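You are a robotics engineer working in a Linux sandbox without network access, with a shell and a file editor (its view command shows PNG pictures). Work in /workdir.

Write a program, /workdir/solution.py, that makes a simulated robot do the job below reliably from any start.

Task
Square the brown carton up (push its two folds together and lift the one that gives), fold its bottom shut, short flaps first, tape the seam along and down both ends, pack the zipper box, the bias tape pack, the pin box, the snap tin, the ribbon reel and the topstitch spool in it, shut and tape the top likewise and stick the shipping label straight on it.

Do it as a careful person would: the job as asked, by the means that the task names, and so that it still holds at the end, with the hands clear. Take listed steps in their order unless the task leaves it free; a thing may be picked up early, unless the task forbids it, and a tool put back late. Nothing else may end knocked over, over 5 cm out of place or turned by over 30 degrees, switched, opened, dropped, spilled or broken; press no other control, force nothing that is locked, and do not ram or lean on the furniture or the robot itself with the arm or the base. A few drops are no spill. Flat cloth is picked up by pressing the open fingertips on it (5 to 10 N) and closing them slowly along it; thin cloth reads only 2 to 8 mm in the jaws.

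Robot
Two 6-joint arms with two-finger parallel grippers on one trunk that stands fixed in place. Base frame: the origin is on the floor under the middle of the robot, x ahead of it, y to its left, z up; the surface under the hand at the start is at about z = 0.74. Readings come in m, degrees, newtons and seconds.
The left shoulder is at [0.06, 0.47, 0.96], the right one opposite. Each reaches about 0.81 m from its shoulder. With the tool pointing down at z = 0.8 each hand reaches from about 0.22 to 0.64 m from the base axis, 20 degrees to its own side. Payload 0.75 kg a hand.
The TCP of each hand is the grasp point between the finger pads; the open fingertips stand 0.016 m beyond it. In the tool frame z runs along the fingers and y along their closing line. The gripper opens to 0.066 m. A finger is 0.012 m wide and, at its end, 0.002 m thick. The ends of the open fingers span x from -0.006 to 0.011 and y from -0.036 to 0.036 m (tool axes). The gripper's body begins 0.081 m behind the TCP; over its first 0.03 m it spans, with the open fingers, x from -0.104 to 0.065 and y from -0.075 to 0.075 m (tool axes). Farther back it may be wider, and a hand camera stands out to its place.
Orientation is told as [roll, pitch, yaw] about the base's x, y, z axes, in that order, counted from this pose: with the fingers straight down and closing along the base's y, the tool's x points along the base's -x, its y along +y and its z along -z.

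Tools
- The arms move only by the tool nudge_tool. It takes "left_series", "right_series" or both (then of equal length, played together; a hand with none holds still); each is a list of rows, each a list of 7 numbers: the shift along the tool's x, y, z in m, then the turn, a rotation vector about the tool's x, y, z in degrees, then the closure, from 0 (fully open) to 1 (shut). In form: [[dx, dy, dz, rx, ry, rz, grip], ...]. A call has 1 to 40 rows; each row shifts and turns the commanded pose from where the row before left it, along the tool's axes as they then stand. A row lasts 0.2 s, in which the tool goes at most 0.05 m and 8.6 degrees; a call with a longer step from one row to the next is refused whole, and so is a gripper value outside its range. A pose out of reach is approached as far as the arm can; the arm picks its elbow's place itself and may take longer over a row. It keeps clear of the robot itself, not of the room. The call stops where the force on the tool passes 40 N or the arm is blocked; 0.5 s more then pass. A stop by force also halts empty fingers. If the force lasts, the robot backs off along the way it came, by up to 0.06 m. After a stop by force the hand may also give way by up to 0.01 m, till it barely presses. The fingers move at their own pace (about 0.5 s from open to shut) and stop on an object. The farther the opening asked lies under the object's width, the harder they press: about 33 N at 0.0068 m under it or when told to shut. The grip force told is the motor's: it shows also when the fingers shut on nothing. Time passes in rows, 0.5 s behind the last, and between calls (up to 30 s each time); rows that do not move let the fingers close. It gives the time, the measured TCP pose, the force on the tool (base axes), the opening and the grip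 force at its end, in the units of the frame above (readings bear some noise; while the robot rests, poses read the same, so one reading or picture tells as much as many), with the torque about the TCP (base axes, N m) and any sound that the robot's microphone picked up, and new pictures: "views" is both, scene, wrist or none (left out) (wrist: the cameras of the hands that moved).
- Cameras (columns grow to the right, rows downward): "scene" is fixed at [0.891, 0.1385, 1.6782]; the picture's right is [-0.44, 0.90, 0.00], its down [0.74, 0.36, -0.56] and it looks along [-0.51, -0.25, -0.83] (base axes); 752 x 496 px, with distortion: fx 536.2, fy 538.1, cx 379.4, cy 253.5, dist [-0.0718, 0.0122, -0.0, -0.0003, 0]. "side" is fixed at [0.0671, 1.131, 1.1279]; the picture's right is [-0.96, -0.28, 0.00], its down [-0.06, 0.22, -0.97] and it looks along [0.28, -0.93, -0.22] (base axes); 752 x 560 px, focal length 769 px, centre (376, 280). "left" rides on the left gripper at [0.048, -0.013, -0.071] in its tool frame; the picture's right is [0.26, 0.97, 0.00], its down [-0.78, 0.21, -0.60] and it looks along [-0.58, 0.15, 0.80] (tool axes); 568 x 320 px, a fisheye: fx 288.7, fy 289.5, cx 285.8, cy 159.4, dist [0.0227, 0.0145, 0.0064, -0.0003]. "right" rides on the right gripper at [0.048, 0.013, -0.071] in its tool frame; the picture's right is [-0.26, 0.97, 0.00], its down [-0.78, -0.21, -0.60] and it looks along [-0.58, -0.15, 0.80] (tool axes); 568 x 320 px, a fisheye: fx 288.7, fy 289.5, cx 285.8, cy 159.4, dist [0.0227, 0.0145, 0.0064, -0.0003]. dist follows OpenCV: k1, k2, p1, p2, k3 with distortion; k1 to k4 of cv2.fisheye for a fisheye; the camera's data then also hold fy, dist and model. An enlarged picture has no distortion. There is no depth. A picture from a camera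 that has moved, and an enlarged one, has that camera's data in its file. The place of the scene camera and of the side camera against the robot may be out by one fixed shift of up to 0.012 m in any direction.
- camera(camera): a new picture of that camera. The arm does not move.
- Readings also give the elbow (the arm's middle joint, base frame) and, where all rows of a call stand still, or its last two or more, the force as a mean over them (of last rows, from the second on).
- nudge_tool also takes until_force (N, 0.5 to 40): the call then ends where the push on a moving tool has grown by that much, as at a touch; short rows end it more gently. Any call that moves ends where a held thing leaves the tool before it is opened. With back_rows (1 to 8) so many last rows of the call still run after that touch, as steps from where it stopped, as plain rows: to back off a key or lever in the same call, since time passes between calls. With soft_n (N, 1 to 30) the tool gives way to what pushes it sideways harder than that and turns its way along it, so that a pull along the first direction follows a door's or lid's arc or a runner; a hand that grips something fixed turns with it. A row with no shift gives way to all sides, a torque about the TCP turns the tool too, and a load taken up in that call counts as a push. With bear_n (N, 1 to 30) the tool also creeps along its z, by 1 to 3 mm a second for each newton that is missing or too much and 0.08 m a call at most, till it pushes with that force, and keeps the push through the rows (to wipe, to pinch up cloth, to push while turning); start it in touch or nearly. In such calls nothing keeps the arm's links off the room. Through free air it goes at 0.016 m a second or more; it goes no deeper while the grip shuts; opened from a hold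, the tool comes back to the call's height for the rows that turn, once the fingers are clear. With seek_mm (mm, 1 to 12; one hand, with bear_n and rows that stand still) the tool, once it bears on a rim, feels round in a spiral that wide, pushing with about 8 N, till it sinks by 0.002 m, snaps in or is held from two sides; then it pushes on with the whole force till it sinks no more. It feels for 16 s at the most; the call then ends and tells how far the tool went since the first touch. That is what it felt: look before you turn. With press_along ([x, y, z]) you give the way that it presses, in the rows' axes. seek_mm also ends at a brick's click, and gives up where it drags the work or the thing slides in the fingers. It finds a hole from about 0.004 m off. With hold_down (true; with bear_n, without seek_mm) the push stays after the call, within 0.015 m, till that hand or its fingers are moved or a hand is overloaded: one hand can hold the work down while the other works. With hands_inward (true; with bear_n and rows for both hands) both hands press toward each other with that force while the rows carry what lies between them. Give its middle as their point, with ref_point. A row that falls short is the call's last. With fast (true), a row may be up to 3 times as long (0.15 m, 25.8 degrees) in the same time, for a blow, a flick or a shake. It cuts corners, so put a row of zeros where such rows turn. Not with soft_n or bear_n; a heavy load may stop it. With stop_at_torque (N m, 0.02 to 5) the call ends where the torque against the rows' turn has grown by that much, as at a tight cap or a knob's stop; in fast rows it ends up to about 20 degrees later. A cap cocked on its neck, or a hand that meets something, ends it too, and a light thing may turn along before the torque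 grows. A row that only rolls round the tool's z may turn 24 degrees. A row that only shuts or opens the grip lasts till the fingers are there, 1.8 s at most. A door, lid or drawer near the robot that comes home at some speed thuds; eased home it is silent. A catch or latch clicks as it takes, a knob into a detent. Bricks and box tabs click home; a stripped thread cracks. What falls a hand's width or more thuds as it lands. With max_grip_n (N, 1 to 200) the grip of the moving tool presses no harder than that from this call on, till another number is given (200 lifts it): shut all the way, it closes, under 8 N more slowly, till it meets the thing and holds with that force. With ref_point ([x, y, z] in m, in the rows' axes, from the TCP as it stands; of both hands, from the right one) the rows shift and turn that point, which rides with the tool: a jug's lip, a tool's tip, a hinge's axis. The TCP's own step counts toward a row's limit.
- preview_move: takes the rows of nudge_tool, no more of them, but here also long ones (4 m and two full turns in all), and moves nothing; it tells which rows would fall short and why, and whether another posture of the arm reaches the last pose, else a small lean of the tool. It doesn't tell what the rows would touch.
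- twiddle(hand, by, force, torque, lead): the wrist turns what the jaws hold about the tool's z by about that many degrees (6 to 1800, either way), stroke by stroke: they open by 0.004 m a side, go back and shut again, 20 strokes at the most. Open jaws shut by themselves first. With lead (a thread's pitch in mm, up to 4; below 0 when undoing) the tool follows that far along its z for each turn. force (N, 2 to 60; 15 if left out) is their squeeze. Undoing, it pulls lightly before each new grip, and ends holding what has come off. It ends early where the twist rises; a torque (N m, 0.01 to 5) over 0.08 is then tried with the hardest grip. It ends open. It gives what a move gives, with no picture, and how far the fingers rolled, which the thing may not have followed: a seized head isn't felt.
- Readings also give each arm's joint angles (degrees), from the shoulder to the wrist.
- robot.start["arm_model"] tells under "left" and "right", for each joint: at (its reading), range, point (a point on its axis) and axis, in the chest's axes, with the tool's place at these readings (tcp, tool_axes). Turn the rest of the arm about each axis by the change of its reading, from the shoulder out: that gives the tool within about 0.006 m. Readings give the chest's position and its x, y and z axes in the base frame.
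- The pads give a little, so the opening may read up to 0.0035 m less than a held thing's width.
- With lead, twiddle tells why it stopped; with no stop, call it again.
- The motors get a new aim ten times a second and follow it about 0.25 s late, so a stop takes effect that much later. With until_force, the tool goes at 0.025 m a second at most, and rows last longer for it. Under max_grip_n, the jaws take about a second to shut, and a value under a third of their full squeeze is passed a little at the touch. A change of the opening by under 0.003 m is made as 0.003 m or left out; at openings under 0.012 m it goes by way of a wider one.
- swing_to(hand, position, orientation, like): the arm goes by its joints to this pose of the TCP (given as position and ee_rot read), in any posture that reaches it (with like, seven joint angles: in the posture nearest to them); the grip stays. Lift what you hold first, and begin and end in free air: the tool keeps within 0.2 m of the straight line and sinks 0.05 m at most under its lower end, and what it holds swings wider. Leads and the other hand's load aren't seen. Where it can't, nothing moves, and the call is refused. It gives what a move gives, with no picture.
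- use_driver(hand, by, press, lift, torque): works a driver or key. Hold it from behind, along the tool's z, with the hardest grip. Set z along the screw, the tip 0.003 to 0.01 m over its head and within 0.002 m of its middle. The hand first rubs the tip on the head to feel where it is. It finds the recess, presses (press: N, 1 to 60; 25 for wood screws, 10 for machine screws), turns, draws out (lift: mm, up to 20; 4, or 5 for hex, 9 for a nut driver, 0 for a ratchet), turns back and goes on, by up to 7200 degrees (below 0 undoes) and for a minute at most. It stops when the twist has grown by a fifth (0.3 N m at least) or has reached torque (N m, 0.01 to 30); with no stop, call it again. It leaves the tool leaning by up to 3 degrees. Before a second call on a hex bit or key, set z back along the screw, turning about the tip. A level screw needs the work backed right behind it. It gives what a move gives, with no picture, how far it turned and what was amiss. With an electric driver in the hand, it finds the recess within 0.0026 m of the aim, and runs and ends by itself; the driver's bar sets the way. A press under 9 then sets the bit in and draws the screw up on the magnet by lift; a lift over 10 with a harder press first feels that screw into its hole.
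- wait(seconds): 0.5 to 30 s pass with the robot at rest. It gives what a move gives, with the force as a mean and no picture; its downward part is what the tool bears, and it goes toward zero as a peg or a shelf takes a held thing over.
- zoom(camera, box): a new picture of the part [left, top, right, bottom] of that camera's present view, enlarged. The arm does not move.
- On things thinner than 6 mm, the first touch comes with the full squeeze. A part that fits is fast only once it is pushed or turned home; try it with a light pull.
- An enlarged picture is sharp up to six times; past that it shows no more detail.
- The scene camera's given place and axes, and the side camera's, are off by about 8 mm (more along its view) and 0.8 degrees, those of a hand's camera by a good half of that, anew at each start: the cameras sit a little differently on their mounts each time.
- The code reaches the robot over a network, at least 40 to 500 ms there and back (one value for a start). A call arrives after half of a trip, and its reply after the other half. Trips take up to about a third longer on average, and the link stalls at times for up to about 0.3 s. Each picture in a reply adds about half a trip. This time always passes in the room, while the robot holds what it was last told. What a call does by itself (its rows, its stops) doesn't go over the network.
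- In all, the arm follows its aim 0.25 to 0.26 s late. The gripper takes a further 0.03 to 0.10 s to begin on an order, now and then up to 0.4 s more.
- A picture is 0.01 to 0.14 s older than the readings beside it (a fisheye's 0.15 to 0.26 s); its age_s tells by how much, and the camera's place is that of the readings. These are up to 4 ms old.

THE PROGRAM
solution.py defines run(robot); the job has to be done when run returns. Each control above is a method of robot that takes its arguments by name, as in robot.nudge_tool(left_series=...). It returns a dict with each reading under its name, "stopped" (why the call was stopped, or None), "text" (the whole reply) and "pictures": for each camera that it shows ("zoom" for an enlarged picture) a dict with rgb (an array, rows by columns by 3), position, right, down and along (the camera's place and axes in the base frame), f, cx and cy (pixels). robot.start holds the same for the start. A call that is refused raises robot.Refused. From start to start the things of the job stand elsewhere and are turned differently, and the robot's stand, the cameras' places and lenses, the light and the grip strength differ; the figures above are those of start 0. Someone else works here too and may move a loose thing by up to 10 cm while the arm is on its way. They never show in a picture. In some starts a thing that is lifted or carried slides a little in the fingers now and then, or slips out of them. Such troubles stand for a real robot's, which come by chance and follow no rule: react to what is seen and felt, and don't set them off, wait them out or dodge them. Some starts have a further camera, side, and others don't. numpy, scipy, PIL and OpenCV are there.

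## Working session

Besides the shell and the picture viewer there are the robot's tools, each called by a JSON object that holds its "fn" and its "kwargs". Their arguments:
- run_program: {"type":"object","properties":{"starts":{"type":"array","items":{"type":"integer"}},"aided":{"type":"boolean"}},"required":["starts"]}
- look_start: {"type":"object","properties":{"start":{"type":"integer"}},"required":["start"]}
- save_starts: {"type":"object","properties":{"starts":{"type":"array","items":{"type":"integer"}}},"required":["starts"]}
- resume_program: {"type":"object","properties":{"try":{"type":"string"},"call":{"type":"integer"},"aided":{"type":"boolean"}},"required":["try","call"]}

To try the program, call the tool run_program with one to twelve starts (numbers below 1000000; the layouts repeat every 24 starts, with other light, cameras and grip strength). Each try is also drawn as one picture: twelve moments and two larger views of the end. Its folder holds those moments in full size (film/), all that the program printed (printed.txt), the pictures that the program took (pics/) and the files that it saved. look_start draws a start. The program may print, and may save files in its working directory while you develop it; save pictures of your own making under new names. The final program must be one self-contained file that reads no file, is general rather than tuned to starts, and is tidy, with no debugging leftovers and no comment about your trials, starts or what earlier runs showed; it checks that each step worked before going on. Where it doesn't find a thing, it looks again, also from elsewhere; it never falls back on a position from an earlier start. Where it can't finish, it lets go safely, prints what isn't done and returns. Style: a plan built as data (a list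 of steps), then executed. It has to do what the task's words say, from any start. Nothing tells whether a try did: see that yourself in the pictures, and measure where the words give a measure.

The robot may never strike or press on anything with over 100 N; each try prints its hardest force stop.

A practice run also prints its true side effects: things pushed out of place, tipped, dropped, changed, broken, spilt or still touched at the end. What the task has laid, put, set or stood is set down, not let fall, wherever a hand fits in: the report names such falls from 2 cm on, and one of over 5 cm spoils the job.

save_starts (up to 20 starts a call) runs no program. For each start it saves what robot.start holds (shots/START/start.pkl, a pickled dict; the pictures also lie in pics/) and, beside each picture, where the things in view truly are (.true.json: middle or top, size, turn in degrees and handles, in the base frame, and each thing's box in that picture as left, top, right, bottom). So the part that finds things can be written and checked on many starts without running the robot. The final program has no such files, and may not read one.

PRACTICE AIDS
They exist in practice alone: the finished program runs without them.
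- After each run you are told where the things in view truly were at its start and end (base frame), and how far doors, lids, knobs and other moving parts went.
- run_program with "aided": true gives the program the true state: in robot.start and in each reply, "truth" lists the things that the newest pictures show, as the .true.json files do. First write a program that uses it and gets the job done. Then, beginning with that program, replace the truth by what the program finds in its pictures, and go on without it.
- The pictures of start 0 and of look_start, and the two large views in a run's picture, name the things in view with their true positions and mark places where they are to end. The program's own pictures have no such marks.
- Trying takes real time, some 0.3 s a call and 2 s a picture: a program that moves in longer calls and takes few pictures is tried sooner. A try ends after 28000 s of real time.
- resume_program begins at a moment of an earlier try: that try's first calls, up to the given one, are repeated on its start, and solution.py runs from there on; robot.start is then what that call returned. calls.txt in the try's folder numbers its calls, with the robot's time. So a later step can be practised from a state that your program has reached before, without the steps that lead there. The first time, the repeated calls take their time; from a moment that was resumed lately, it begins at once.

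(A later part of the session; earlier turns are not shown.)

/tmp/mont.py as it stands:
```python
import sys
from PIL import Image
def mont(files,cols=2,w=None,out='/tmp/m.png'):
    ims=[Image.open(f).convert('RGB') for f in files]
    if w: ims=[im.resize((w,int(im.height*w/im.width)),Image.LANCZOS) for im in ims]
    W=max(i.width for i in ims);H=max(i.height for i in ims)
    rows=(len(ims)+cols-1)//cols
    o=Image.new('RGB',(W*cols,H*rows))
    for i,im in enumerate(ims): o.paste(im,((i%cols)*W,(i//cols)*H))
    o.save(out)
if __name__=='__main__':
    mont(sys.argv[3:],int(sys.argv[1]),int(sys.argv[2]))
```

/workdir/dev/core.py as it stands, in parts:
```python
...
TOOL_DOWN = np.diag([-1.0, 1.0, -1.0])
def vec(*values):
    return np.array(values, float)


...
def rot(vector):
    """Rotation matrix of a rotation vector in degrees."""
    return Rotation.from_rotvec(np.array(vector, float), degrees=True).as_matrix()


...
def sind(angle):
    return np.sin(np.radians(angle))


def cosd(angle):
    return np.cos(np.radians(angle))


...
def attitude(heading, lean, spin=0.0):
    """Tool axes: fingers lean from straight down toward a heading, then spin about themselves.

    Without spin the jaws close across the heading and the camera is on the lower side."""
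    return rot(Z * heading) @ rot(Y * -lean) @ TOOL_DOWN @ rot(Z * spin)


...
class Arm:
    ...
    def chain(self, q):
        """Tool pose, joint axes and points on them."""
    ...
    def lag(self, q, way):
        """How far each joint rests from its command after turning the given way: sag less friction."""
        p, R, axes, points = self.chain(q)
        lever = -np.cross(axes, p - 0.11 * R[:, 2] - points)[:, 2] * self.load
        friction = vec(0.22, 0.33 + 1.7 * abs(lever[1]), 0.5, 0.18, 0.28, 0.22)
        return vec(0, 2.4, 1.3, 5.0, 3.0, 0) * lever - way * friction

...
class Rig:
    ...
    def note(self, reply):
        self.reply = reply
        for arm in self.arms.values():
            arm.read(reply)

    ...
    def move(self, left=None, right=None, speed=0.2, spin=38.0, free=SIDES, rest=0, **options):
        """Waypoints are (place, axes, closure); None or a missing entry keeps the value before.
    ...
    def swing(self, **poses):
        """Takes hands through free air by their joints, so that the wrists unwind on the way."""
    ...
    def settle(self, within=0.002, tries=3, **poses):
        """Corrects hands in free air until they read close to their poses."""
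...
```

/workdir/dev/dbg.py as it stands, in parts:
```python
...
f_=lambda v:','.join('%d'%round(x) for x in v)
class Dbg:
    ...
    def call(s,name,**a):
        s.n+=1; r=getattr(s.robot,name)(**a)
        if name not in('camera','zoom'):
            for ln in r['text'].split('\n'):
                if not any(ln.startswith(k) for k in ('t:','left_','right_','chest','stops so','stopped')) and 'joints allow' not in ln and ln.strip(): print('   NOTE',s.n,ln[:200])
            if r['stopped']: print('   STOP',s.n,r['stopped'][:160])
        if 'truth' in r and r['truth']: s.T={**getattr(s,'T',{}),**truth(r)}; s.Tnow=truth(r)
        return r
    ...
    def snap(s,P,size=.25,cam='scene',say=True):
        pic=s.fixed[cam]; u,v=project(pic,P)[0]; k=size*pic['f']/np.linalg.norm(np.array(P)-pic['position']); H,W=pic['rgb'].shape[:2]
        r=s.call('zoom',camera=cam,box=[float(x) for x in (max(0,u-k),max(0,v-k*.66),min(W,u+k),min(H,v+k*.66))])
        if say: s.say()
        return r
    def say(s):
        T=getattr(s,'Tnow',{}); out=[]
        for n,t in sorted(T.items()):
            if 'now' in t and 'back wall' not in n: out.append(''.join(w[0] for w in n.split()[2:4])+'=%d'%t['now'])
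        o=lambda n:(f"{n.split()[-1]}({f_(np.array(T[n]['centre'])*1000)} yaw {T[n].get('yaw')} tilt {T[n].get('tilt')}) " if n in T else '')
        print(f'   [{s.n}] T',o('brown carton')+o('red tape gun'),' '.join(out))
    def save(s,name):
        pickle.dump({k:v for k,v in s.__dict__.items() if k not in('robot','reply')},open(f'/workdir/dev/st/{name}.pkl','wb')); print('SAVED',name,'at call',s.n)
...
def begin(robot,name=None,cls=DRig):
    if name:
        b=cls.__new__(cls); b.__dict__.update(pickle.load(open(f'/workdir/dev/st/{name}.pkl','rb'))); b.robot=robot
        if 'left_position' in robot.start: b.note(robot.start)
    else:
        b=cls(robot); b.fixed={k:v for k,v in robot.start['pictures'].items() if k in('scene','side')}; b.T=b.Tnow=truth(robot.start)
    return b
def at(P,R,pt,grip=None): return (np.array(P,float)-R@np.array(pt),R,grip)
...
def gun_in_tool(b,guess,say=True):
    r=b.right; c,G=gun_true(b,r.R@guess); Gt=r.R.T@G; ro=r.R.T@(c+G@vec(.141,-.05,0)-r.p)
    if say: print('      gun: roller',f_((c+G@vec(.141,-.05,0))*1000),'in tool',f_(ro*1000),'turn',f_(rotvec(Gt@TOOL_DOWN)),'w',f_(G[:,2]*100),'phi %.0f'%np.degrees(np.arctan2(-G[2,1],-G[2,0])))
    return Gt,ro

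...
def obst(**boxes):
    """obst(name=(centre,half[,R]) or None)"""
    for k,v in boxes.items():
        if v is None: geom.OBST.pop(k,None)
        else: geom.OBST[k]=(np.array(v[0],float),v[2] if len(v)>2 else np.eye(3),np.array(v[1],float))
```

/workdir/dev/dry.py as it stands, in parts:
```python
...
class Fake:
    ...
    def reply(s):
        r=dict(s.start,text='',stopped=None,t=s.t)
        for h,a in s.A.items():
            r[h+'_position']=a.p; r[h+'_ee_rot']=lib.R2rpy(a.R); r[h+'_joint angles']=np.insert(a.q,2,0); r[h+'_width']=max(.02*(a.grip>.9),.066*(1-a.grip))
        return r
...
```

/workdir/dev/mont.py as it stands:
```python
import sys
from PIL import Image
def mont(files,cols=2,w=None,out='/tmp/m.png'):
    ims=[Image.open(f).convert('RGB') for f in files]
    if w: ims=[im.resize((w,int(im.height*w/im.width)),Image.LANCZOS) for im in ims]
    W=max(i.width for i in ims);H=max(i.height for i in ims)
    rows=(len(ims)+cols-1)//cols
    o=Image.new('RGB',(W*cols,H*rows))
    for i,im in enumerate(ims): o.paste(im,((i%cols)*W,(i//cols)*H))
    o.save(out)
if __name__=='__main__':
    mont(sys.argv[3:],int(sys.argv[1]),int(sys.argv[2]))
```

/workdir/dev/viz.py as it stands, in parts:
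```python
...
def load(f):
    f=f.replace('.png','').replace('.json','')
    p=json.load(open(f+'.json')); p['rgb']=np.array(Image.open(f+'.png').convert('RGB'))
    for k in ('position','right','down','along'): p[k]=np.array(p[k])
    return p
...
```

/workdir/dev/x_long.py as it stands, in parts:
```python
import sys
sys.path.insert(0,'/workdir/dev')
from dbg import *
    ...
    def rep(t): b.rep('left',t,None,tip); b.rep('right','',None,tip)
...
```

View /tmp/m.png

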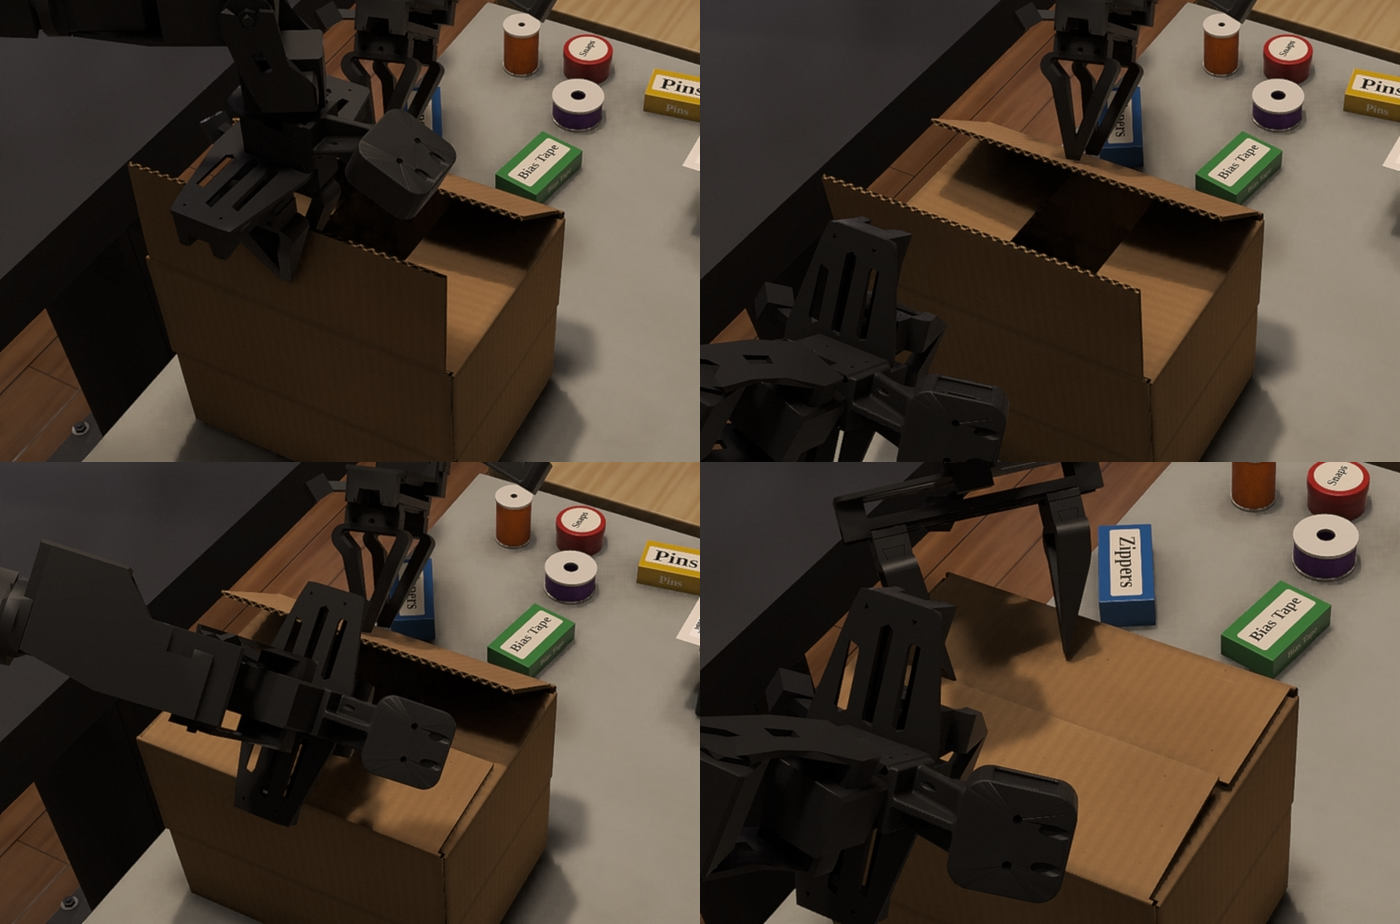

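```bash
cd /workdir; cp solution.py dev/x_long.py
cat > solution.py <<'EOF'
import sys
sys.path.insert(0,'/workdir/dev')
from dbg import *
tip=vec(0,0,.016)
GRIP=vec(-.05,-.017,-.005); ROLLER=vec(.141,-.05,0); NOSE=vec(.153,-.05,-.029)
def gpose(P,G,pt,grip=None): return (P+G@(GRIP-pt),G@TOOL_DOWN,grip)
def run(robot):
    b=begin(robot,'held'); L,Rr=b.left,b.right
    t=b.T['red tape gun']; g=np.array(t['centre']); G0=rot(Z*t['yaw']); print(g,t['yaw'])
    c=vec(.462,-.142,.926)
    obst(tube=(c-Z*.09,(.124,.089,.096)))
    b.move(left=at(c+vec(-.05,0,-.012),attitude(-50,40,0),tip,0),speed=.03,free=()); b.rep('left','hold',None,tip)
    b.move(right=(Rr.p+vec(0,-.08,.03),))
    b.swing(right=gpose(g+Z*.12,G0,vec(0,0,0),0)); b.move(right=gpose(g+Z*.06,G0,vec(0,0,0),0))
    b.move(right=gpose(g,G0,vec(0,0,0),0),speed=.08); b.settle(right=gpose(g,G0,vec(0,0,0),0)); b.move(right=(None,None,1),rest=4,free=()); b.rep('right','grip',q=True)
    n0=g+G0@NOSE; n1=vec(.47,-.53,.74)
    path=[]
    for s in np.linspace(0,1,21)[1:]:
        yaw=np.interp(s,(0,.6,1),(t['yaw'],-90,-100)); p=np.interp(s,(0,.1,.5,1),(0,4,25,90))
        G=rot(Z*yaw)@rot(Y*p); P=n0+(n1-n0)*s+vec(0,-.09,0)*np.sin(np.pi*s)
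        path.append(gpose(P,G,NOSE))
    b.move(right=path[:10],speed=.15,spin=35,free=()); b.rep('right','half',q=True); b.snap(g+Z*.05,.3); gun_in_tool(b,TOOL_DOWN)
    b.move(right=path[10:],speed=.15,spin=35,free=()); b.rep('right','up',q=True); b.snap(g+Z*.1,.3); gun_in_tool(b,TOOL_DOWN)
    Rr.load=1.4
    UP=rot(Z*-90)@rot(Y*90)
    b.move(right=[gpose(vec(.5,-.48,.86),rot(Y*-10)@UP,ROLLER),gpose(vec(.63,-.3,.88),rot(Y*-10)@UP,ROLLER),gpose(vec(.63,-.14,.88),rot(Y*-10)@UP,ROLLER)],speed=.15); b.rep('right','far',q=True)
    b.snap(c+vec(.1,0,.05),.3); b.Gt,b.ro=gun_in_tool(b,TOOL_DOWN); b.call('camera',camera='left'); b.call('camera',camera='right')
    b.save('gunup')
EOF
python3 dev/dry.py 23 v
```

```text
[ 0.506 -0.496  0.769] 10.0
   near [12] l.cube/tube=-1@3/4 l.tip/tube=-25@3/4 l.finger/tube=-13@3/4
[108]hold l p=412,-142,914 e=0,0,0 r=0,0,0 F=0,0,0 w=66
[113]grip r p=460,-521,764 e=0,0,0 r=0,0,0 F=1,1,1 w=20 q=-7,31,108,0,42,-17
[114]half r p=550,-438,848 e=0,0,0 r=0,0,0 F=1,1,1 w=20 q=-5,41,73,24,78,60
      gun: roller 654,-521,769 in tool -132,76,25 turn 18,-20,-82 w 0,0,100 phi 101
[116]up r p=498,-559,943 e=0,0,0 r=0,0,0 F=1,1,1 w=20 q=-35,46,82,74,110,50/workdir/dev/dbg.py:47: RuntimeWarning: invalid value encountered in arccos
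  return np.r_[(G@vec(-.093,-.017,0)-(h-c))*1000,np.degrees(np.arccos(G[2,2]))-t['tilt'],wrap(np.degrees(np.arctan2(G[1,0],G[0,0]))-t['yaw'])*hz*(hz>.3)]
Traceback (most recent call last):
  File "/workdir/dev/dry.py", line 61, in <module>
    os.chdir('/tmp'); sp=importlib.util.spec_from_file_location('sol','/workdir/solution.py'); m=importlib.util.module_from_spec(sp); sp.loader.exec_module(m); m.run(f); print('dry ok, t=%.0f'%f.t)
                                                                                                                                                                ~~~~~^^^
  File "/workdir/solution.py", line 23, in run
    b.move(right=path[10:],speed=.15,spin=35,free=()); b.rep('right','up',q=True); b.snap(g+Z*.1,.3); gun_in_tool(b,TOOL_DOWN)
                                                                                                      ~~~~~~~~~~~^^^^^^^^^^^^^
  File "/workdir/dev/dbg.py", line 50, in gun_in_tool
    r=b.right; c,G=gun_true(b,r.R@guess); Gt=r.R.T@G; ro=r.R.T@(c+G@vec(.141,-.05,0)-r.p)
                   ~~~~~~~~^^^^^^^^^^^^^
  File "/workdir/dev/dbg.py", line 48, in gun_true
    s=least_squares(res,np.zeros(3)); return c,rot(s.x)@guess
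ValueError: array must not contain infs or NaNs
```

```bash
cd /workdir; sed -i 's/np.degrees(np.arccos(G\[2,2\]))/np.degrees(np.arccos(np.clip(G[2,2],-1,1)))/' dev/dbg.py; sed -i 's/n1=vec(.47,-.53,.74)/n1=vec(.5,-.50,.74)/' solution.py; python3 dev/dry.py 23 v 2>&1 | tail -12
```

```text
[ 0.506 -0.496  0.769] 10.0
   near [12] l.cube/tube=-1@3/4 l.tip/tube=-25@3/4 l.finger/tube=-13@3/4
[108]hold l p=412,-142,914 e=0,0,0 r=0,0,0 F=0,0,0 w=66
[113]grip r p=460,-521,764 e=0,0,0 r=0,0,0 F=1,1,1 w=20 q=-7,31,108,0,42,-17
[114]half r p=565,-423,848 e=0,0,0 r=0,0,0 F=1,1,1 w=20 q=-4,44,67,24,79,63
      gun: roller 654,-521,769 in tool -141,57,21 turn 18,-20,-82 w 0,0,100 phi -80
[116]up r p=528,-529,943 e=0,0,0 r=0,0,0 F=1,1,1 w=20 q=-31,47,79,78,107,52
      gun: roller 654,-521,769 in tool -174,122,30 turn 84,-59,-84 w 0,0,100 phi 98
[118]far r p=629,-135,1078 e=0,0,0 r=0,0,0 F=1,1,1 w=20 q=13,57,31,90,77,81
      gun: roller 654,-521,769 in tool -306,-31,-387 turn 81,-56,-69 w 0,0,100 phi -79
dry ok, t=23
```

{"fn": "resume_program", "kwargs": {"try": "043_start23", "call": 107, "aided": true}}

```text
start 23: the program ran to its end; ended at 250 s after 17 calls; force stops 0; side effects: parcel back bottom is still touched; parcel front bottom is still touched; parcel gun is still touched; parcel gun does not stay where it was left; picture: runs/044_start23/film.png
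truly, at the start (base frame, m): brown carton middle [0.477, -0.055, 0.742], turned -90.0 degrees; zipper box middle [0.337, 0.163, 0.754], turned -59.0 degrees; brown carton inside top [0.432, -0.055, 0.828], turned -90.0 degrees; bias tape pack middle [0.474, 0.132, 0.751], turned 70.0 degrees; pin box middle [0.558, 0.334, 0.752], turned 9.0 degrees; snap tin middle [0.445, 0.342, 0.755], turned 91.0 degrees; ribbon reel middle [0.467, 0.267, 0.754], turned 104.0 degrees; topstitch spool middle [0.377, 0.316, 0.768], turned 40.0 degrees; shipping label middle [0.672, 0.21, 0.815], turned -90.0 degrees; brown carton left bottom flap middle [0.387, -0.02, 0.749], turned to 0.0 degrees (shut 90.0, open 0.0); brown carton front bottom flap middle [0.383, -0.055, 0.742], turned to 0.0 degrees (shut 90.0, open 0.0); brown carton back bottom flap middle [0.383, -0.225, 0.752], turned to 0.0 degrees (shut 90.0, open 0.0); brown carton left wall middle [0.477, -0.02, 0.749], turned to 2.0 degrees (shut 90.0, open 0.0); brown carton right bottom flap middle [0.387, -0.26, 0.745], turned to -0.0 degrees (shut 90.0, open 0.0); brown carton back wall middle [0.477, -0.225, 0.752], turned to 178.0 degrees (shut 90.0, open 0.0); brown carton right wall middle [0.477, -0.26, 0.745], turned to 2.0 degrees (shut 90.0, open 0.0)
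truly, at the end (base frame, m): brown carton middle [0.446, -0.256, 0.876], turned -2.0 degrees; zipper box middle [0.337, 0.163, 0.754], turned -59.0 degrees; brown carton inside top [0.45, -0.169, 0.921], turned -2.0 degrees; bias tape pack middle [0.472, 0.162, 0.751], turned 80.0 degrees; pin box middle [0.558, 0.334, 0.752], turned 9.0 degrees; snap tin middle [0.445, 0.342, 0.755], turned 91.0 degrees; ribbon reel middle [0.467, 0.267, 0.754], turned 104.0 degrees; topstitch spool middle [0.377, 0.316, 0.768], turned 40.0 degrees; shipping label middle [0.672, 0.21, 0.815], turned -90.0 degrees; brown carton back bottom flap middle [0.457, -0.126, 0.928], turned to 88.9 degrees (shut 90.0, open 0.0); brown carton left bottom flap middle [0.374, -0.167, 0.92], turned to 94.6 degrees (shut 90.0, open 0.0); red tape gun middle [0.648, -0.129, 1.015], turned -33.0 degrees; brown carton front bottom flap middle [0.448, -0.213, 0.932], turned to 83.5 degrees (shut 90.0, open 0.0); brown carton back wall middle [0.458, -0.082, 0.876], turned to 91.7 degrees (shut 90.0, open 0.0); brown carton left wall middle [0.331, -0.164, 0.876], turned to 88.3 degrees (shut 90.0, open 0.0); brown carton right bottom flap middle [0.531, -0.171, 0.919], turned to 96.0 degrees (shut 90.0, open 0.0)
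truly, parts that move: brown carton left bottom flap turns from 90 (shut) to 0 (open) degrees: 0 at the start, 0 to 94.8 on the way, 94.6 at the end; brown carton front bottom flap turns from 90 (shut) to 0 (open) degrees: 0 at the start, -0.5 to 90.4 on the way, 83.5 at the end; brown carton back bottom flap turns from 90 (shut) to 0 (open) degrees: 0 at the start, -0.2 to 88.9 on the way, 88.9 at the end; brown carton left wall turns from 90 (shut) to 0 (open) degrees: 2 at the start, 2 to 90.1 on the way, 88.3 at the end; brown carton right bottom flap turns from 90 (shut) to 0 (open) degrees: -0 at the start, -0 to 96.3 on the way, 96 at the end; brown carton back wall turns from 90 (shut) to 0 (open) degrees: 178 at the start, 89.9 to 178 on the way, 91.7 at the end; brown carton right wall turns from 90 (shut) to 0 (open) degrees: 2 at the start, 2 to 90.1 on the way, 88.3 at the end; brown carton front top flap turns from 90 (shut) to 0 (open) degrees: 0.7 at the start, 0.6 to 0.7 on the way, 0.6 at the end
[ 0.506 -0.496  0.769] 10.0
[108]hold l p=421,-144,937 e=9,-2,23 r=-2,-2,0 F=-1,9,8 w=66
[116]grip r p=463,-523,767 e=1,0,1 r=0,0,0 F=2,-1,0 w=22 q=-8,31,107,0,42,-17
[117]half r p=562,-424,845 e=-2,0,-3 r=0,0,0 F=-6,0,-3 w=22 q=-4,43,69,24,78,62
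   [118] T carton(447,-255,876 yaw -2.0 tilt 90) gun(591,-458,824 yaw -72.0 tilt 24)  bb=88 fb=83 lb=94 lw=88 rb=96
      gun: roller 585,-597,770 in tool -188,-28,-5 turn 5,-1,-1 w 20,-36,91 phi 9
[119]up r p=527,-529,943 e=-2,0,0 r=0,0,0 F=1,0,2 w=22 q=-31,47,79,77,106,52
   [120] T carton(447,-255,876 yaw -2.0 tilt 90) gun(540,-526,893 yaw -109.0 tilt 86)  bb=88 fb=83 lb=94 lw=88 rb=96
      gun: roller 488,-528,753 in tool -191,-38,-5 turn 1,-4,0 w -15,-99,7 phi 1
[121]far r p=625,-132,1068 e=0,0,0 r=0,0,0 F=-8,-2,-4 w=22 q=14,57,34,89,77,80
   [122] T carton(446,-256,876 yaw -2.0 tilt 90) gun(648,-129,1015 yaw -33.0 tilt 83)  bb=88 fb=83 lb=94 lw=88 rb=96
      gun: roller 623,-148,869 in tool -196,-35,-12 turn 2,-6,0 w 3,-99,12 phi -10
SAVED gunup at call 124
```

```bash
cd /workdir; d=$(ls -d runs/*/ | tail -1); python3 dev/mont.py 2 700 $(ls $d/pics/*.png | tail -5)
```

```text
(no output)
```

View /tmp/m.png

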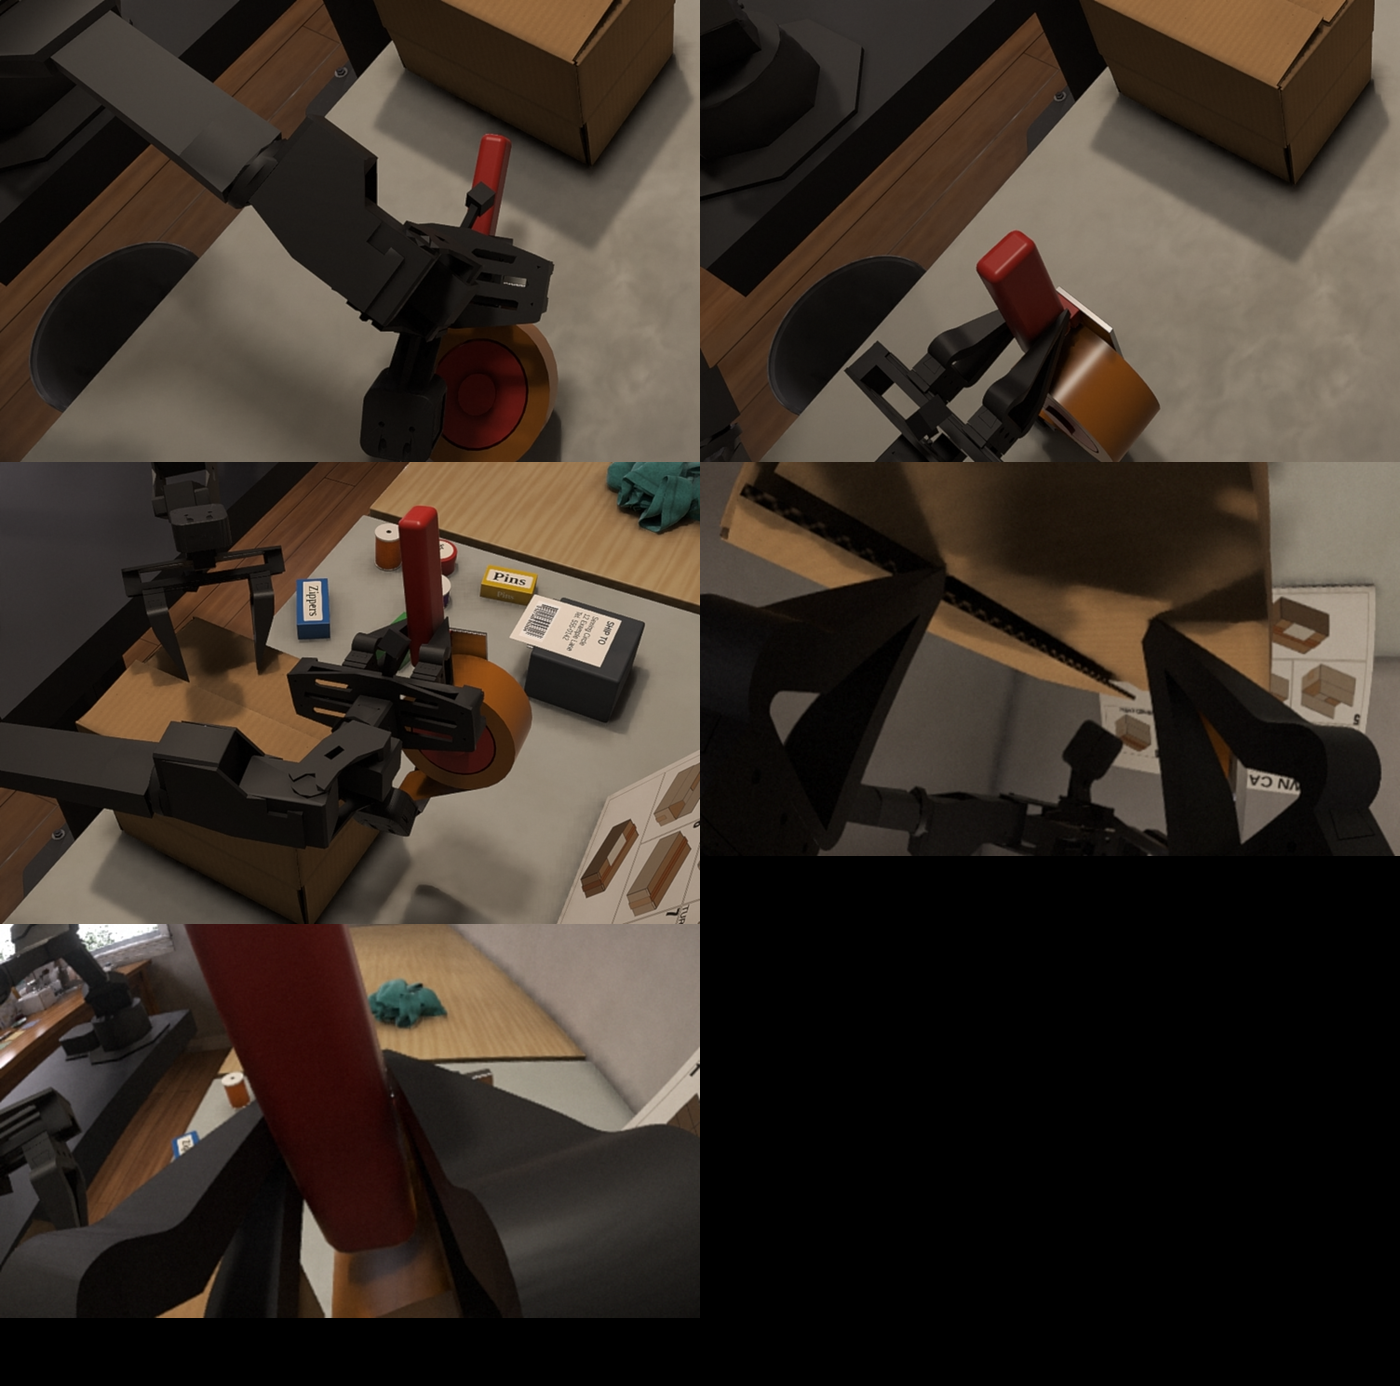

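```bash
cd /workdir; cp solution.py dev/x_gun.py
cat > solution.py <<'EOF'
import sys
sys.path.insert(0,'/workdir/dev')
from dbg import *
tip=vec(0,0,.016)
UP=rot(Z*-90)@rot(Y*90)
def run(robot):
    b=begin(robot,'gunup'); L,Rr=b.left,b.right
    c=vec(.449,-.169,.934); C=rot(Z*-2)
    def ro(x,z,phi=-10): return at(c+C@vec(x,0,z),C@rot(Y*phi)@UP@b.Gt.T,b.ro)
    def rep(t,cam=True):
        b.rep('right',t,None,b.ro)
        if cam: b.snap(c+vec(.1,0,0),.15); gun_in_tool(b,b.Gt)
    b.move(right=ro(.16,-.06),speed=.1); b.settle(right=ro(.16,-.06)); rep('pre',False)
    b.move(right=ro(.129,-.06),speed=.03,free=(),rest=2); rep('wall')
    b.move(right=ro(.129,-.005),speed=.04,free=()); rep('up')
    b.move(right=[ro(.124+.005*cosd(a),-.004+.007*sind(a)) for a in (30,60,90)]+[ro(.09,.002),ro(.03,.002,-15)],speed=.04,free=()); rep('top')
    b.save('top1')
    b.move(right=ro(.03,.05,-15),speed=.05); rep('lift')
EOF
python3 dev/dry.py 23 2>&1 | tail -12
```

```text
      gun: roller 623,-148,869 in tool -212,6,15 turn 7,-12,0 w 3,-99,12 phi -10
      gun: roller 623,-148,869 in tool -266,-3,9 turn 7,-12,0 w 3,-99,12 phi -10
      gun: roller 623,-148,869 in tool -300,85,9 turn 7,-12,5 w 3,-99,12 phi -10
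      gun: roller 623,-148,869 in tool -347,73,3 turn 7,-12,5 w 3,-99,12 phi -10
dry ok, t=12
```

{"fn": "resume_program", "kwargs": {"try": "044_start23", "call": 124, "aided": true}}

```text
start 23: the program ran to its end; ended at 265 s after 12 calls; force stops 0; side effects: parcel back bottom is still touched; parcel gun is still touched; picture: runs/045_start23/film.png
truly, at the start (base frame, m): brown carton middle [0.477, -0.055, 0.742], turned -90.0 degrees; zipper box middle [0.337, 0.163, 0.754], turned -59.0 degrees; brown carton inside top [0.432, -0.055, 0.828], turned -90.0 degrees; bias tape pack middle [0.474, 0.132, 0.751], turned 70.0 degrees; pin box middle [0.558, 0.334, 0.752], turned 9.0 degrees; snap tin middle [0.445, 0.342, 0.755], turned 91.0 degrees; ribbon reel middle [0.467, 0.267, 0.754], turned 104.0 degrees; topstitch spool middle [0.377, 0.316, 0.768], turned 40.0 degrees; shipping label middle [0.672, 0.21, 0.815], turned -90.0 degrees; brown carton left bottom flap middle [0.387, -0.02, 0.749], turned to 0.0 degrees (shut 90.0, open 0.0); brown carton front bottom flap middle [0.383, -0.055, 0.742], turned to 0.0 degrees (shut 90.0, open 0.0); brown carton back bottom flap middle [0.383, -0.225, 0.752], turned to 0.0 degrees (shut 90.0, open 0.0); brown carton left wall middle [0.477, -0.02, 0.749], turned to 2.0 degrees (shut 90.0, open 0.0); brown carton right bottom flap middle [0.387, -0.26, 0.745], turned to -0.0 degrees (shut 90.0, open 0.0); brown carton back wall middle [0.477, -0.225, 0.752], turned to 178.0 degrees (shut 90.0, open 0.0); brown carton right wall middle [0.477, -0.26, 0.745], turned to 2.0 degrees (shut 90.0, open 0.0)
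truly, at the end (base frame, m): brown carton middle [0.427, -0.256, 0.876], turned -1.0 degrees; zipper box middle [0.337, 0.163, 0.754], turned -59.0 degrees; brown carton inside top [0.429, -0.169, 0.921], turned -1.0 degrees; bias tape pack middle [0.472, 0.162, 0.751], turned 80.0 degrees; pin box middle [0.558, 0.334, 0.752], turned 9.0 degrees; snap tin middle [0.445, 0.342, 0.755], turned 91.0 degrees; ribbon reel middle [0.467, 0.267, 0.754], turned 104.0 degrees; topstitch spool middle [0.377, 0.316, 0.768], turned 40.0 degrees; shipping label middle [0.672, 0.21, 0.815], turned -90.0 degrees; brown carton back bottom flap middle [0.436, -0.126, 0.931], turned to 84.3 degrees (shut 90.0, open 0.0); red tape gun middle [0.61, -0.187, 0.908], turned 50.0 degrees; brown carton left bottom flap middle [0.353, -0.169, 0.92], turned to 94.6 degrees (shut 90.0, open 0.0); brown carton front bottom flap middle [0.427, -0.222, 0.953], turned to 52.4 degrees (shut 90.0, open 0.0); brown carton right wall middle [0.554, -0.172, 0.876], turned to 87.7 degrees (shut 90.0, open 0.0); brown carton right bottom flap middle [0.511, -0.17, 0.919], turned to 96.0 degrees (shut 90.0, open 0.0); brown carton back wall middle [0.437, -0.083, 0.876], turned to 92.3 degrees (shut 90.0, open 0.0)
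truly, parts that move: brown carton left bottom flap turns from 90 (shut) to 0 (open) degrees: 0 at the start, 0 to 94.6 on the way, 94.6 at the end; brown carton front bottom flap turns from 90 (shut) to 0 (open) degrees: 0 at the start, 0 to 84.3 on the way, 52.4 at the end; brown carton back bottom flap turns from 90 (shut) to 0 (open) degrees: 0 at the start, 0 to 88.9 on the way, 84.3 at the end; brown carton left wall turns from 90 (shut) to 0 (open) degrees: 2 at the start, 2 to 88.4 on the way, 88.3 at the end; brown carton right bottom flap turns from 90 (shut) to 0 (open) degrees: -0 at the start, -0 to 96 on the way, 96 at the end; brown carton back wall turns from 90 (shut) to 0 (open) degrees: 178 at the start, 91.6 to 178 on the way, 92.3 at the end; brown carton right wall turns from 90 (shut) to 0 (open) degrees: 2 at the start, 2 to 88.4 on the way, 87.7 at the end
   STOP 125 stopped in row 3 (right hand): the arm was blocked; the commanded pose is now the measured one
   STOP 126 stopped in row 5 (right hand): the arm was blocked (hand on something outside); the commanded pose is now the measured one
   STOP 127 stopped in row 5 (right hand): the arm was blocked (hand on something outside); the commanded pose is now the measured one
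   STOP 128 stopped in row 5 (right hand): the arm was blocked (hand on something outside); the commanded pose is now the measured one
[128]pre r p=584,-181,770 e=0,0,0 r=0,0,0 F=4,1,-4 w=22
   STOP 129 stopped in row 7 (right hand): the arm was blocked (hand on something outside); the commanded pose is now the measured one
[129]wall r p=578,-183,767 e=0,0,0 r=0,0,0 F=-6,-2,-3 w=22
   [130] T carton(444,-257,876 yaw -1.0 tilt 90) gun(628,-182,909 yaw -62.0 tilt 90)  bb=85 fb=55 lb=94 rb=96 rw=87
      gun: roller 580,-179,767 in tool -195,-34,-9 turn 2,-5,-2 w -6,-100,0 phi -1
   STOP 131 stopped in row 6 (right hand): the arm was blocked (hand on something outside); the commanded pose is now the measured one
[131]up r p=574,-183,765 e=0,0,0 r=0,0,0 F=-3,-1,-1 w=22
   [132] T carton(444,-257,876 yaw -1.0 tilt 90) gun(626,-184,907 yaw 152.0 tilt 90)  bb=84 fb=56 lb=94 rb=96 rw=87
      gun: roller 576,-181,766 in tool -195,-33,-10 turn 2,-5,-2 w -6,-100,0 phi -0
   STOP 133 stopped in row 6 (right hand): the arm was blocked (hand on something outside); the commanded pose is now the measured one
[133]top r p=571,-184,764 e=0,0,0 r=0,0,0 F=-4,-2,0 w=22
   [134] T carton(443,-256,876 yaw -1.0 tilt 90) gun(624,-185,905 yaw 164.0 tilt 90)  bb=84 fb=53 lb=94 rb=96 rw=87
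      gun: roller 572,-182,765 in tool -196,-34,-10 turn 2,-5,-1 w -6,-100,0 phi 1
SAVED top1 at call 134
   STOP 135 stopped in row 6 (right hand): the arm was blocked (hand on something outside); the commanded pose is now the measured one
[135]lift r p=559,-186,766 e=0,0,0 r=0,0,0 F=-5,-1,-3 w=22
   [136] T carton(427,-256,876 yaw -1.0 tilt 90) gun(610,-187,908 yaw 48.0 tilt 90)  bb=84 fb=52 lb=94 rb=96 rw=87
      gun: roller 562,-184,766 in tool -195,-32,-11 turn 4,-5,-2 w -6,-100,0 phi -1
```

```bash
cd /workdir; d=$(ls -d runs/*/ | tail -1); python3 dev/mont.py 2 700 $(ls $d/pics/*.png | tail -4)
```

```text
(no output)
```

View /tmp/m.png

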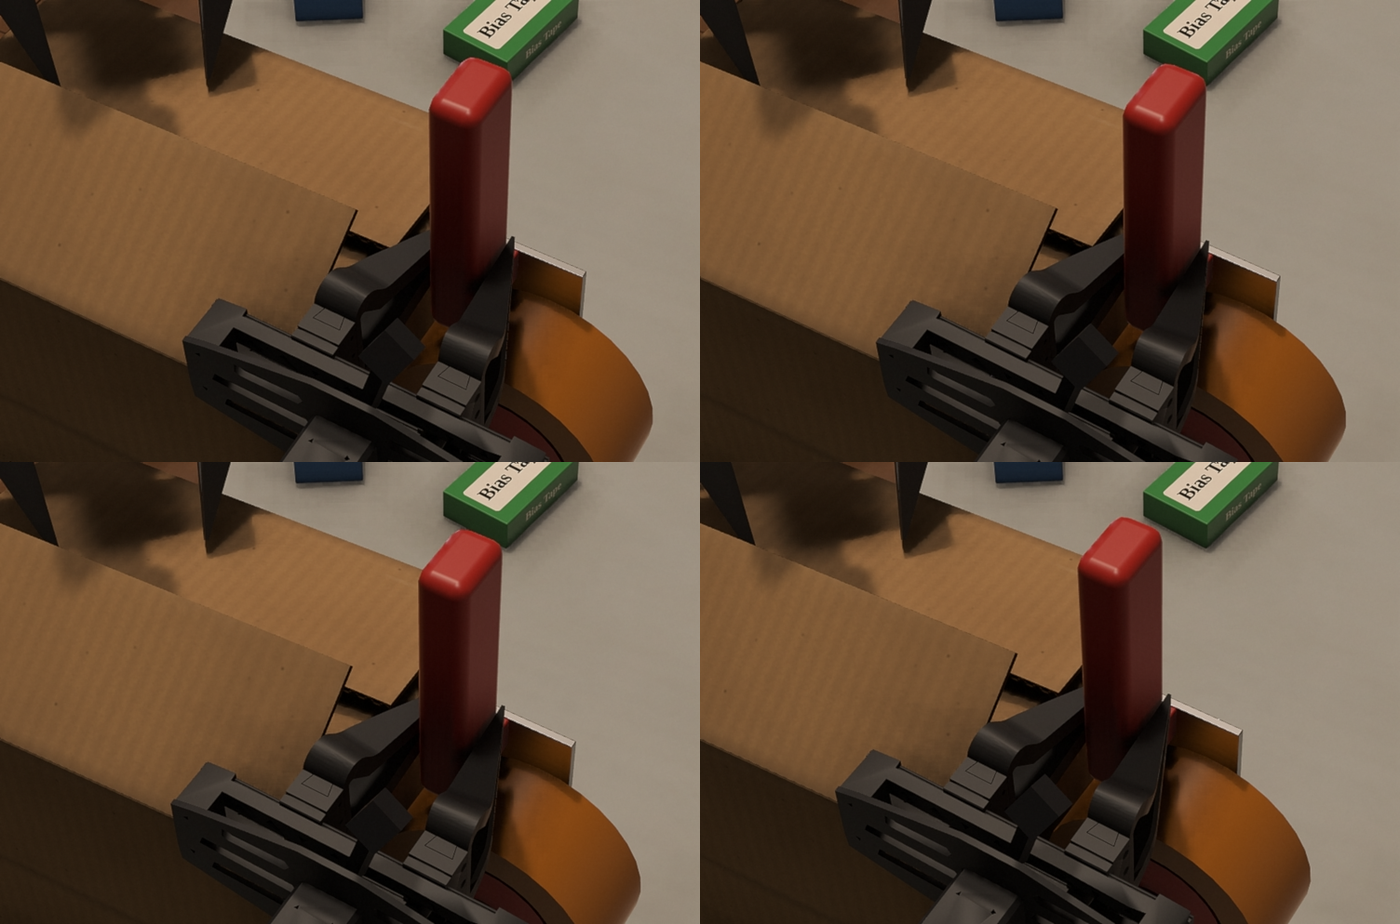

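```bash
cd /workdir; tail -16 runs/045_start23/calls.txt | cut -c1-400; ls runs/045_start23; python3 - <<'EOF'
import sys; sys.path.insert(0,'dev')
from dbg import *
b=pickle.load(open('dev/st/gunup.pkl','rb')); a=b['arms']['right']
print(a.p,a.aim[0],a.way,a.q,a.lag(a.q,a.way),a.load)
for w in (1,-1):
    print(a.chain(a.q-a.lag(a.q,np.ones(6)*w))[0]-a.p)
print(b['T']['red tape gun'])
EOF
```

```text
121 248.6 s nudge_tool
122 248.9 s zoom
123 249.2 s camera
124 249.6 s camera
125 251.1 s nudge_tool
126 252.7 s nudge_tool
127 254.4 s nudge_tool
128 256.0 s nudge_tool
129 258.0 s nudge_tool
130 258.2 s zoom
131 260.2 s nudge_tool
132 260.4 s zoom
133 262.4 s nudge_tool
134 262.6 s zoom
135 264.6 s nudge_tool
136 264.8 s zoom
calls.txt
film
film.png
pics
printed.txt
solution.py
[ 0.625 -0.132  1.067] [ 0.624 -0.13   1.078] [ 1.  1. -1. -1. -1.  1.] [13.7 56.6 34.3 89.4 76.8 79.7] [-0.22   0.262  1.083 -0.433  0.275 -0.22 ] 1.4
[-0.003  0.002  0.007]
[-0.007 -0.004  0.05 ]
{'name': 'red tape gun', 'centre': [0.648, -0.129, 1.015], 'size': [0.307, 0.125, 0.058], 'yaw': -33.0, 'tilt': 83, 'foot_top_z': [0.851, 1.18], 'handles': [[0.615, -0.119, 1.104]]}
```

```bash
cd /workdir; cat > solution.py <<'EOF'
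import sys
sys.path.insert(0,'/workdir/dev')
from dbg import *
def run(robot):
    b=begin(robot,'gunup'); L,Rr=b.left,b.right
    R=Rr.aim[1]; p0=Rr.p.copy(); cum=np.zeros(3)
    def raw(d,n,tag=''):
        nonlocal cum
        d=np.array(d)/1000
        r=b.call('nudge_tool',views='none',right_series=[[*map(float,R.T@d/n),0,0,0,1]]*n); b.note(r); cum=cum+d
        print(tag,'cmd',f_(cum*1000),'got',f_((Rr.p-p0)*1000),'F',f_(Rr.force),'q',Rr.q,'t',r['t'])
        return r['stopped']
    raw((0,0,0),2)
    for k in range(7):
        if raw((0,0,10),2): print(b.reply['text']); return
    for k in range(7): raw((0,0,-10),2)
    if raw((0,0,70),20,'slow'): return
    raw((0,0,-70),20)
    if raw((0,0,70),4,'fast'): return
    raw((0,0,-70),4)
    if raw((0,0,45),1,'jump'): return
EOF
```

```text
(no output)
```

{"fn": "resume_program", "kwargs": {"try": "044_start23", "call": 124, "aided": true}}

```text
start 23: the program ran to its end; ended at 280 s after 20 calls; force stops 0; side effects: parcel back bottom is still touched; parcel gun is still touched; parcel gun does not stay where it was left; picture: runs/046_start23/film.png
truly, at the start (base frame, m): brown carton middle [0.477, -0.055, 0.742], turned -90.0 degrees; zipper box middle [0.337, 0.163, 0.754], turned -59.0 degrees; brown carton inside top [0.432, -0.055, 0.828], turned -90.0 degrees; bias tape pack middle [0.474, 0.132, 0.751], turned 70.0 degrees; pin box middle [0.558, 0.334, 0.752], turned 9.0 degrees; snap tin middle [0.445, 0.342, 0.755], turned 91.0 degrees; ribbon reel middle [0.467, 0.267, 0.754], turned 104.0 degrees; topstitch spool middle [0.377, 0.316, 0.768], turned 40.0 degrees; shipping label middle [0.672, 0.21, 0.815], turned -90.0 degrees; brown carton left bottom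 flap middle [0.387, -0.02, 0.749], turned to 0.0 degrees (shut 90.0, open 0.0); brown carton front bottom flap middle [0.383, -0.055, 0.742], turned to 0.0 degrees (shut 90.0, open 0.0); brown carton back bottom flap middle [0.383, -0.225, 0.752], turned to 0.0 degrees (shut 90.0, open 0.0); brown carton left wall middle [0.477, -0.02, 0.749], turned to 2.0 degrees (shut 90.0, open 0.0); brown carton right bottom flap middle [0.387, -0.26, 0.745], turned to -0.0 degrees (shut 90.0, open 0.0); brown carton back wall middle [0.477, -0.225, 0.752], turned to 178.0 degrees (shut 90.0, open 0.0); brown carton right wall middle [0.477, -0.26, 0.745], turned to 2.0 degrees (shut 90.0, open 0.0)
truly, at the end (base frame, m): brown carton middle [0.437, -0.26, 0.876], turned -4.0 degrees; zipper box middle [0.337, 0.163, 0.754], turned -59.0 degrees; brown carton inside top [0.443, -0.174, 0.921], turned -4.0 degrees; bias tape pack middle [0.472, 0.162, 0.751], turned 80.0 degrees; pin box middle [0.558, 0.334, 0.752], turned 9.0 degrees; snap tin middle [0.445, 0.342, 0.755], turned 91.0 degrees; ribbon reel middle [0.467, 0.267, 0.754], turned 104.0 degrees; topstitch spool middle [0.377, 0.316, 0.768], turned 40.0 degrees; shipping label middle [0.672, 0.21, 0.815], turned -90.0 degrees; brown carton back bottom flap middle [0.452, -0.13, 0.931], turned to 85.3 degrees (shut 90.0, open 0.0); brown carton left bottom flap middle [0.367, -0.17, 0.92], turned to 94.6 degrees (shut 90.0, open 0.0); red tape gun middle [0.651, -0.134, 0.906], turned -101.0 degrees; brown carton front bottom flap middle [0.439, -0.226, 0.953], turned to 52.4 degrees (shut 90.0, open 0.0); brown carton back wall middle [0.455, -0.087, 0.876], turned to 92.3 degrees (shut 90.0, open 0.0); brown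 carton right wall middle [0.568, -0.181, 0.876], turned to 87.7 degrees (shut 90.0, open 0.0); brown carton left wall middle [0.324, -0.166, 0.876], turned to 87.7 degrees (shut 90.0, open 0.0)
truly, parts that move: brown carton left bottom flap turns from 90 (shut) to 0 (open) degrees: 0 at the start, 0 to 94.6 on the way, 94.6 at the end; brown carton front bottom flap turns from 90 (shut) to 0 (open) degrees: 0 at the start, 0 to 83.5 on the way, 52.4 at the end; brown carton back bottom flap turns from 90 (shut) to 0 (open) degrees: 0 at the start, 0 to 89.1 on the way, 85.3 at the end; brown carton left wall turns from 90 (shut) to 0 (open) degrees: 2 at the start, 2 to 88.3 on the way, 87.7 at the end; brown carton right bottom flap turns from 90 (shut) to 0 (open) degrees: -0 at the start, -0 to 96 on the way, 96 at the end; brown carton back wall turns from 90 (shut) to 0 (open) degrees: 178 at the start, 91.7 to 178 on the way, 92.3 at the end; brown carton right wall turns from 90 (shut) to 0 (open) degrees: 2 at the start, 2 to 87.8 on the way, 87.7 at the end
 cmd 0,0,0 got 0,0,0 F -7,-2,-4 q [13.7 56.9 33.8 89.3 76.7 79.8] t 250.9
 cmd 0,0,10 got 0,0,8 F -9,-2,-5 q [13.7 57.  32.1 88.9 76.7 81.7] t 252.0
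 cmd 0,0,20 got 1,0,20 F -10,-3,-4 q [13.7 57.2 29.5 88.4 76.6 84. ] t 253.4
 cmd 0,0,30 got 1,0,30 F -9,-3,-5 q [13.7 57.8 26.2 87.8 76.6 86.7] t 254.5
 cmd 0,0,40 got 4,1,37 F -2,0,-4 q [13.7 59.9 20.9 86.9 76.6 90.5] t 255.7
 cmd 0,0,50 got 2,0,49 F -3,-1,-4 q [13.7 61.5 15.4 86.1 76.8 94.1] t 256.9
   NOTE 131 right hand out of reach, approached as far as the arm can: row 2 (row 2: the arm is stretched; short by 0.006 m and 0.0 degrees)
 cmd 0,0,60 got 6,1,32 F 4,0,-6 q [13.7 62.5 16.4 86.3 76.8 93.7] t 258.3
 cmd 0,0,70 got 2,1,48 F 0,-1,-5 q [13.7 61.5 15.4 86.  76.8 95.4] t 259.5
 cmd 0,0,60 got 5,2,28 F 5,0,-6 q [13.7 61.7 18.6 86.3 76.8 92.7] t 260.6
 cmd 0,0,50 got 12,3,-21 F 19,4,-7 q [13.7 63.2 24.7 87.2 76.5 88.6] t 261.8
   STOP 135 stopped in row 2 (right hand): the arm was blocked; the commanded pose is now the measured one
 cmd 0,0,40 got 12,4,-39 F -7,-2,-4 q [13.8 63.4 27.2 87.3 76.3 87.2] t 263.1
 cmd 0,0,30 got 11,3,-57 F 6,2,-4 q [13.8 63.9 29.3 87.4 76.4 85.1] t 264.3
 cmd 0,0,20 got 10,3,-75 F 6,1,-4 q [13.8 64.2 32.1 88.1 76.4 82.9] t 265.6
 cmd 0,0,10 got 8,3,-89 F 10,2,-4 q [13.8 64.4 34.3 88.7 76.4 81. ] t 266.7
 cmd 0,0,0 got 7,3,-97 F 11,3,-4 q [13.8 64.5 35.8 89.2 76.4 79.4] t 267.9
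slow cmd 0,0,70 got 16,4,-25 F 1,1,-6 q [13.7 69.4 12.2 84.8 76.9 97.5] t 272.7
   STOP 141 stopped in row 14 (right hand): the arm was blocked; the commanded pose is now the measured one
 cmd 0,0,0 got 13,3,-120 F -8,-1,-3 q [13.7 69.2 29.8 87.2 76.4 84.8] t 276.1
   NOTE 142 right hand out of reach, approached as far as the arm can: row 3 (row 3: joint 2 at its end (1 is at the shoulder); short by 0.018 m and 0.0 degrees)
fast cmd 0,0,70 got 15,4,-29 F -15,-5,1 q [13.7 66.5 18.4 85.  76.8 94.5] t 277.5
 cmd 0,0,0 got 7,-1,-132 F 15,2,13 q [13.4 66.9 37.9 90.5 76.2 80.5] t 279.0
jump cmd 0,0,45 got 13,1,-108 F -9,-2,-2 q [13.6 67.2 31.5 87.3 76.1 84.9] t 280.0
```

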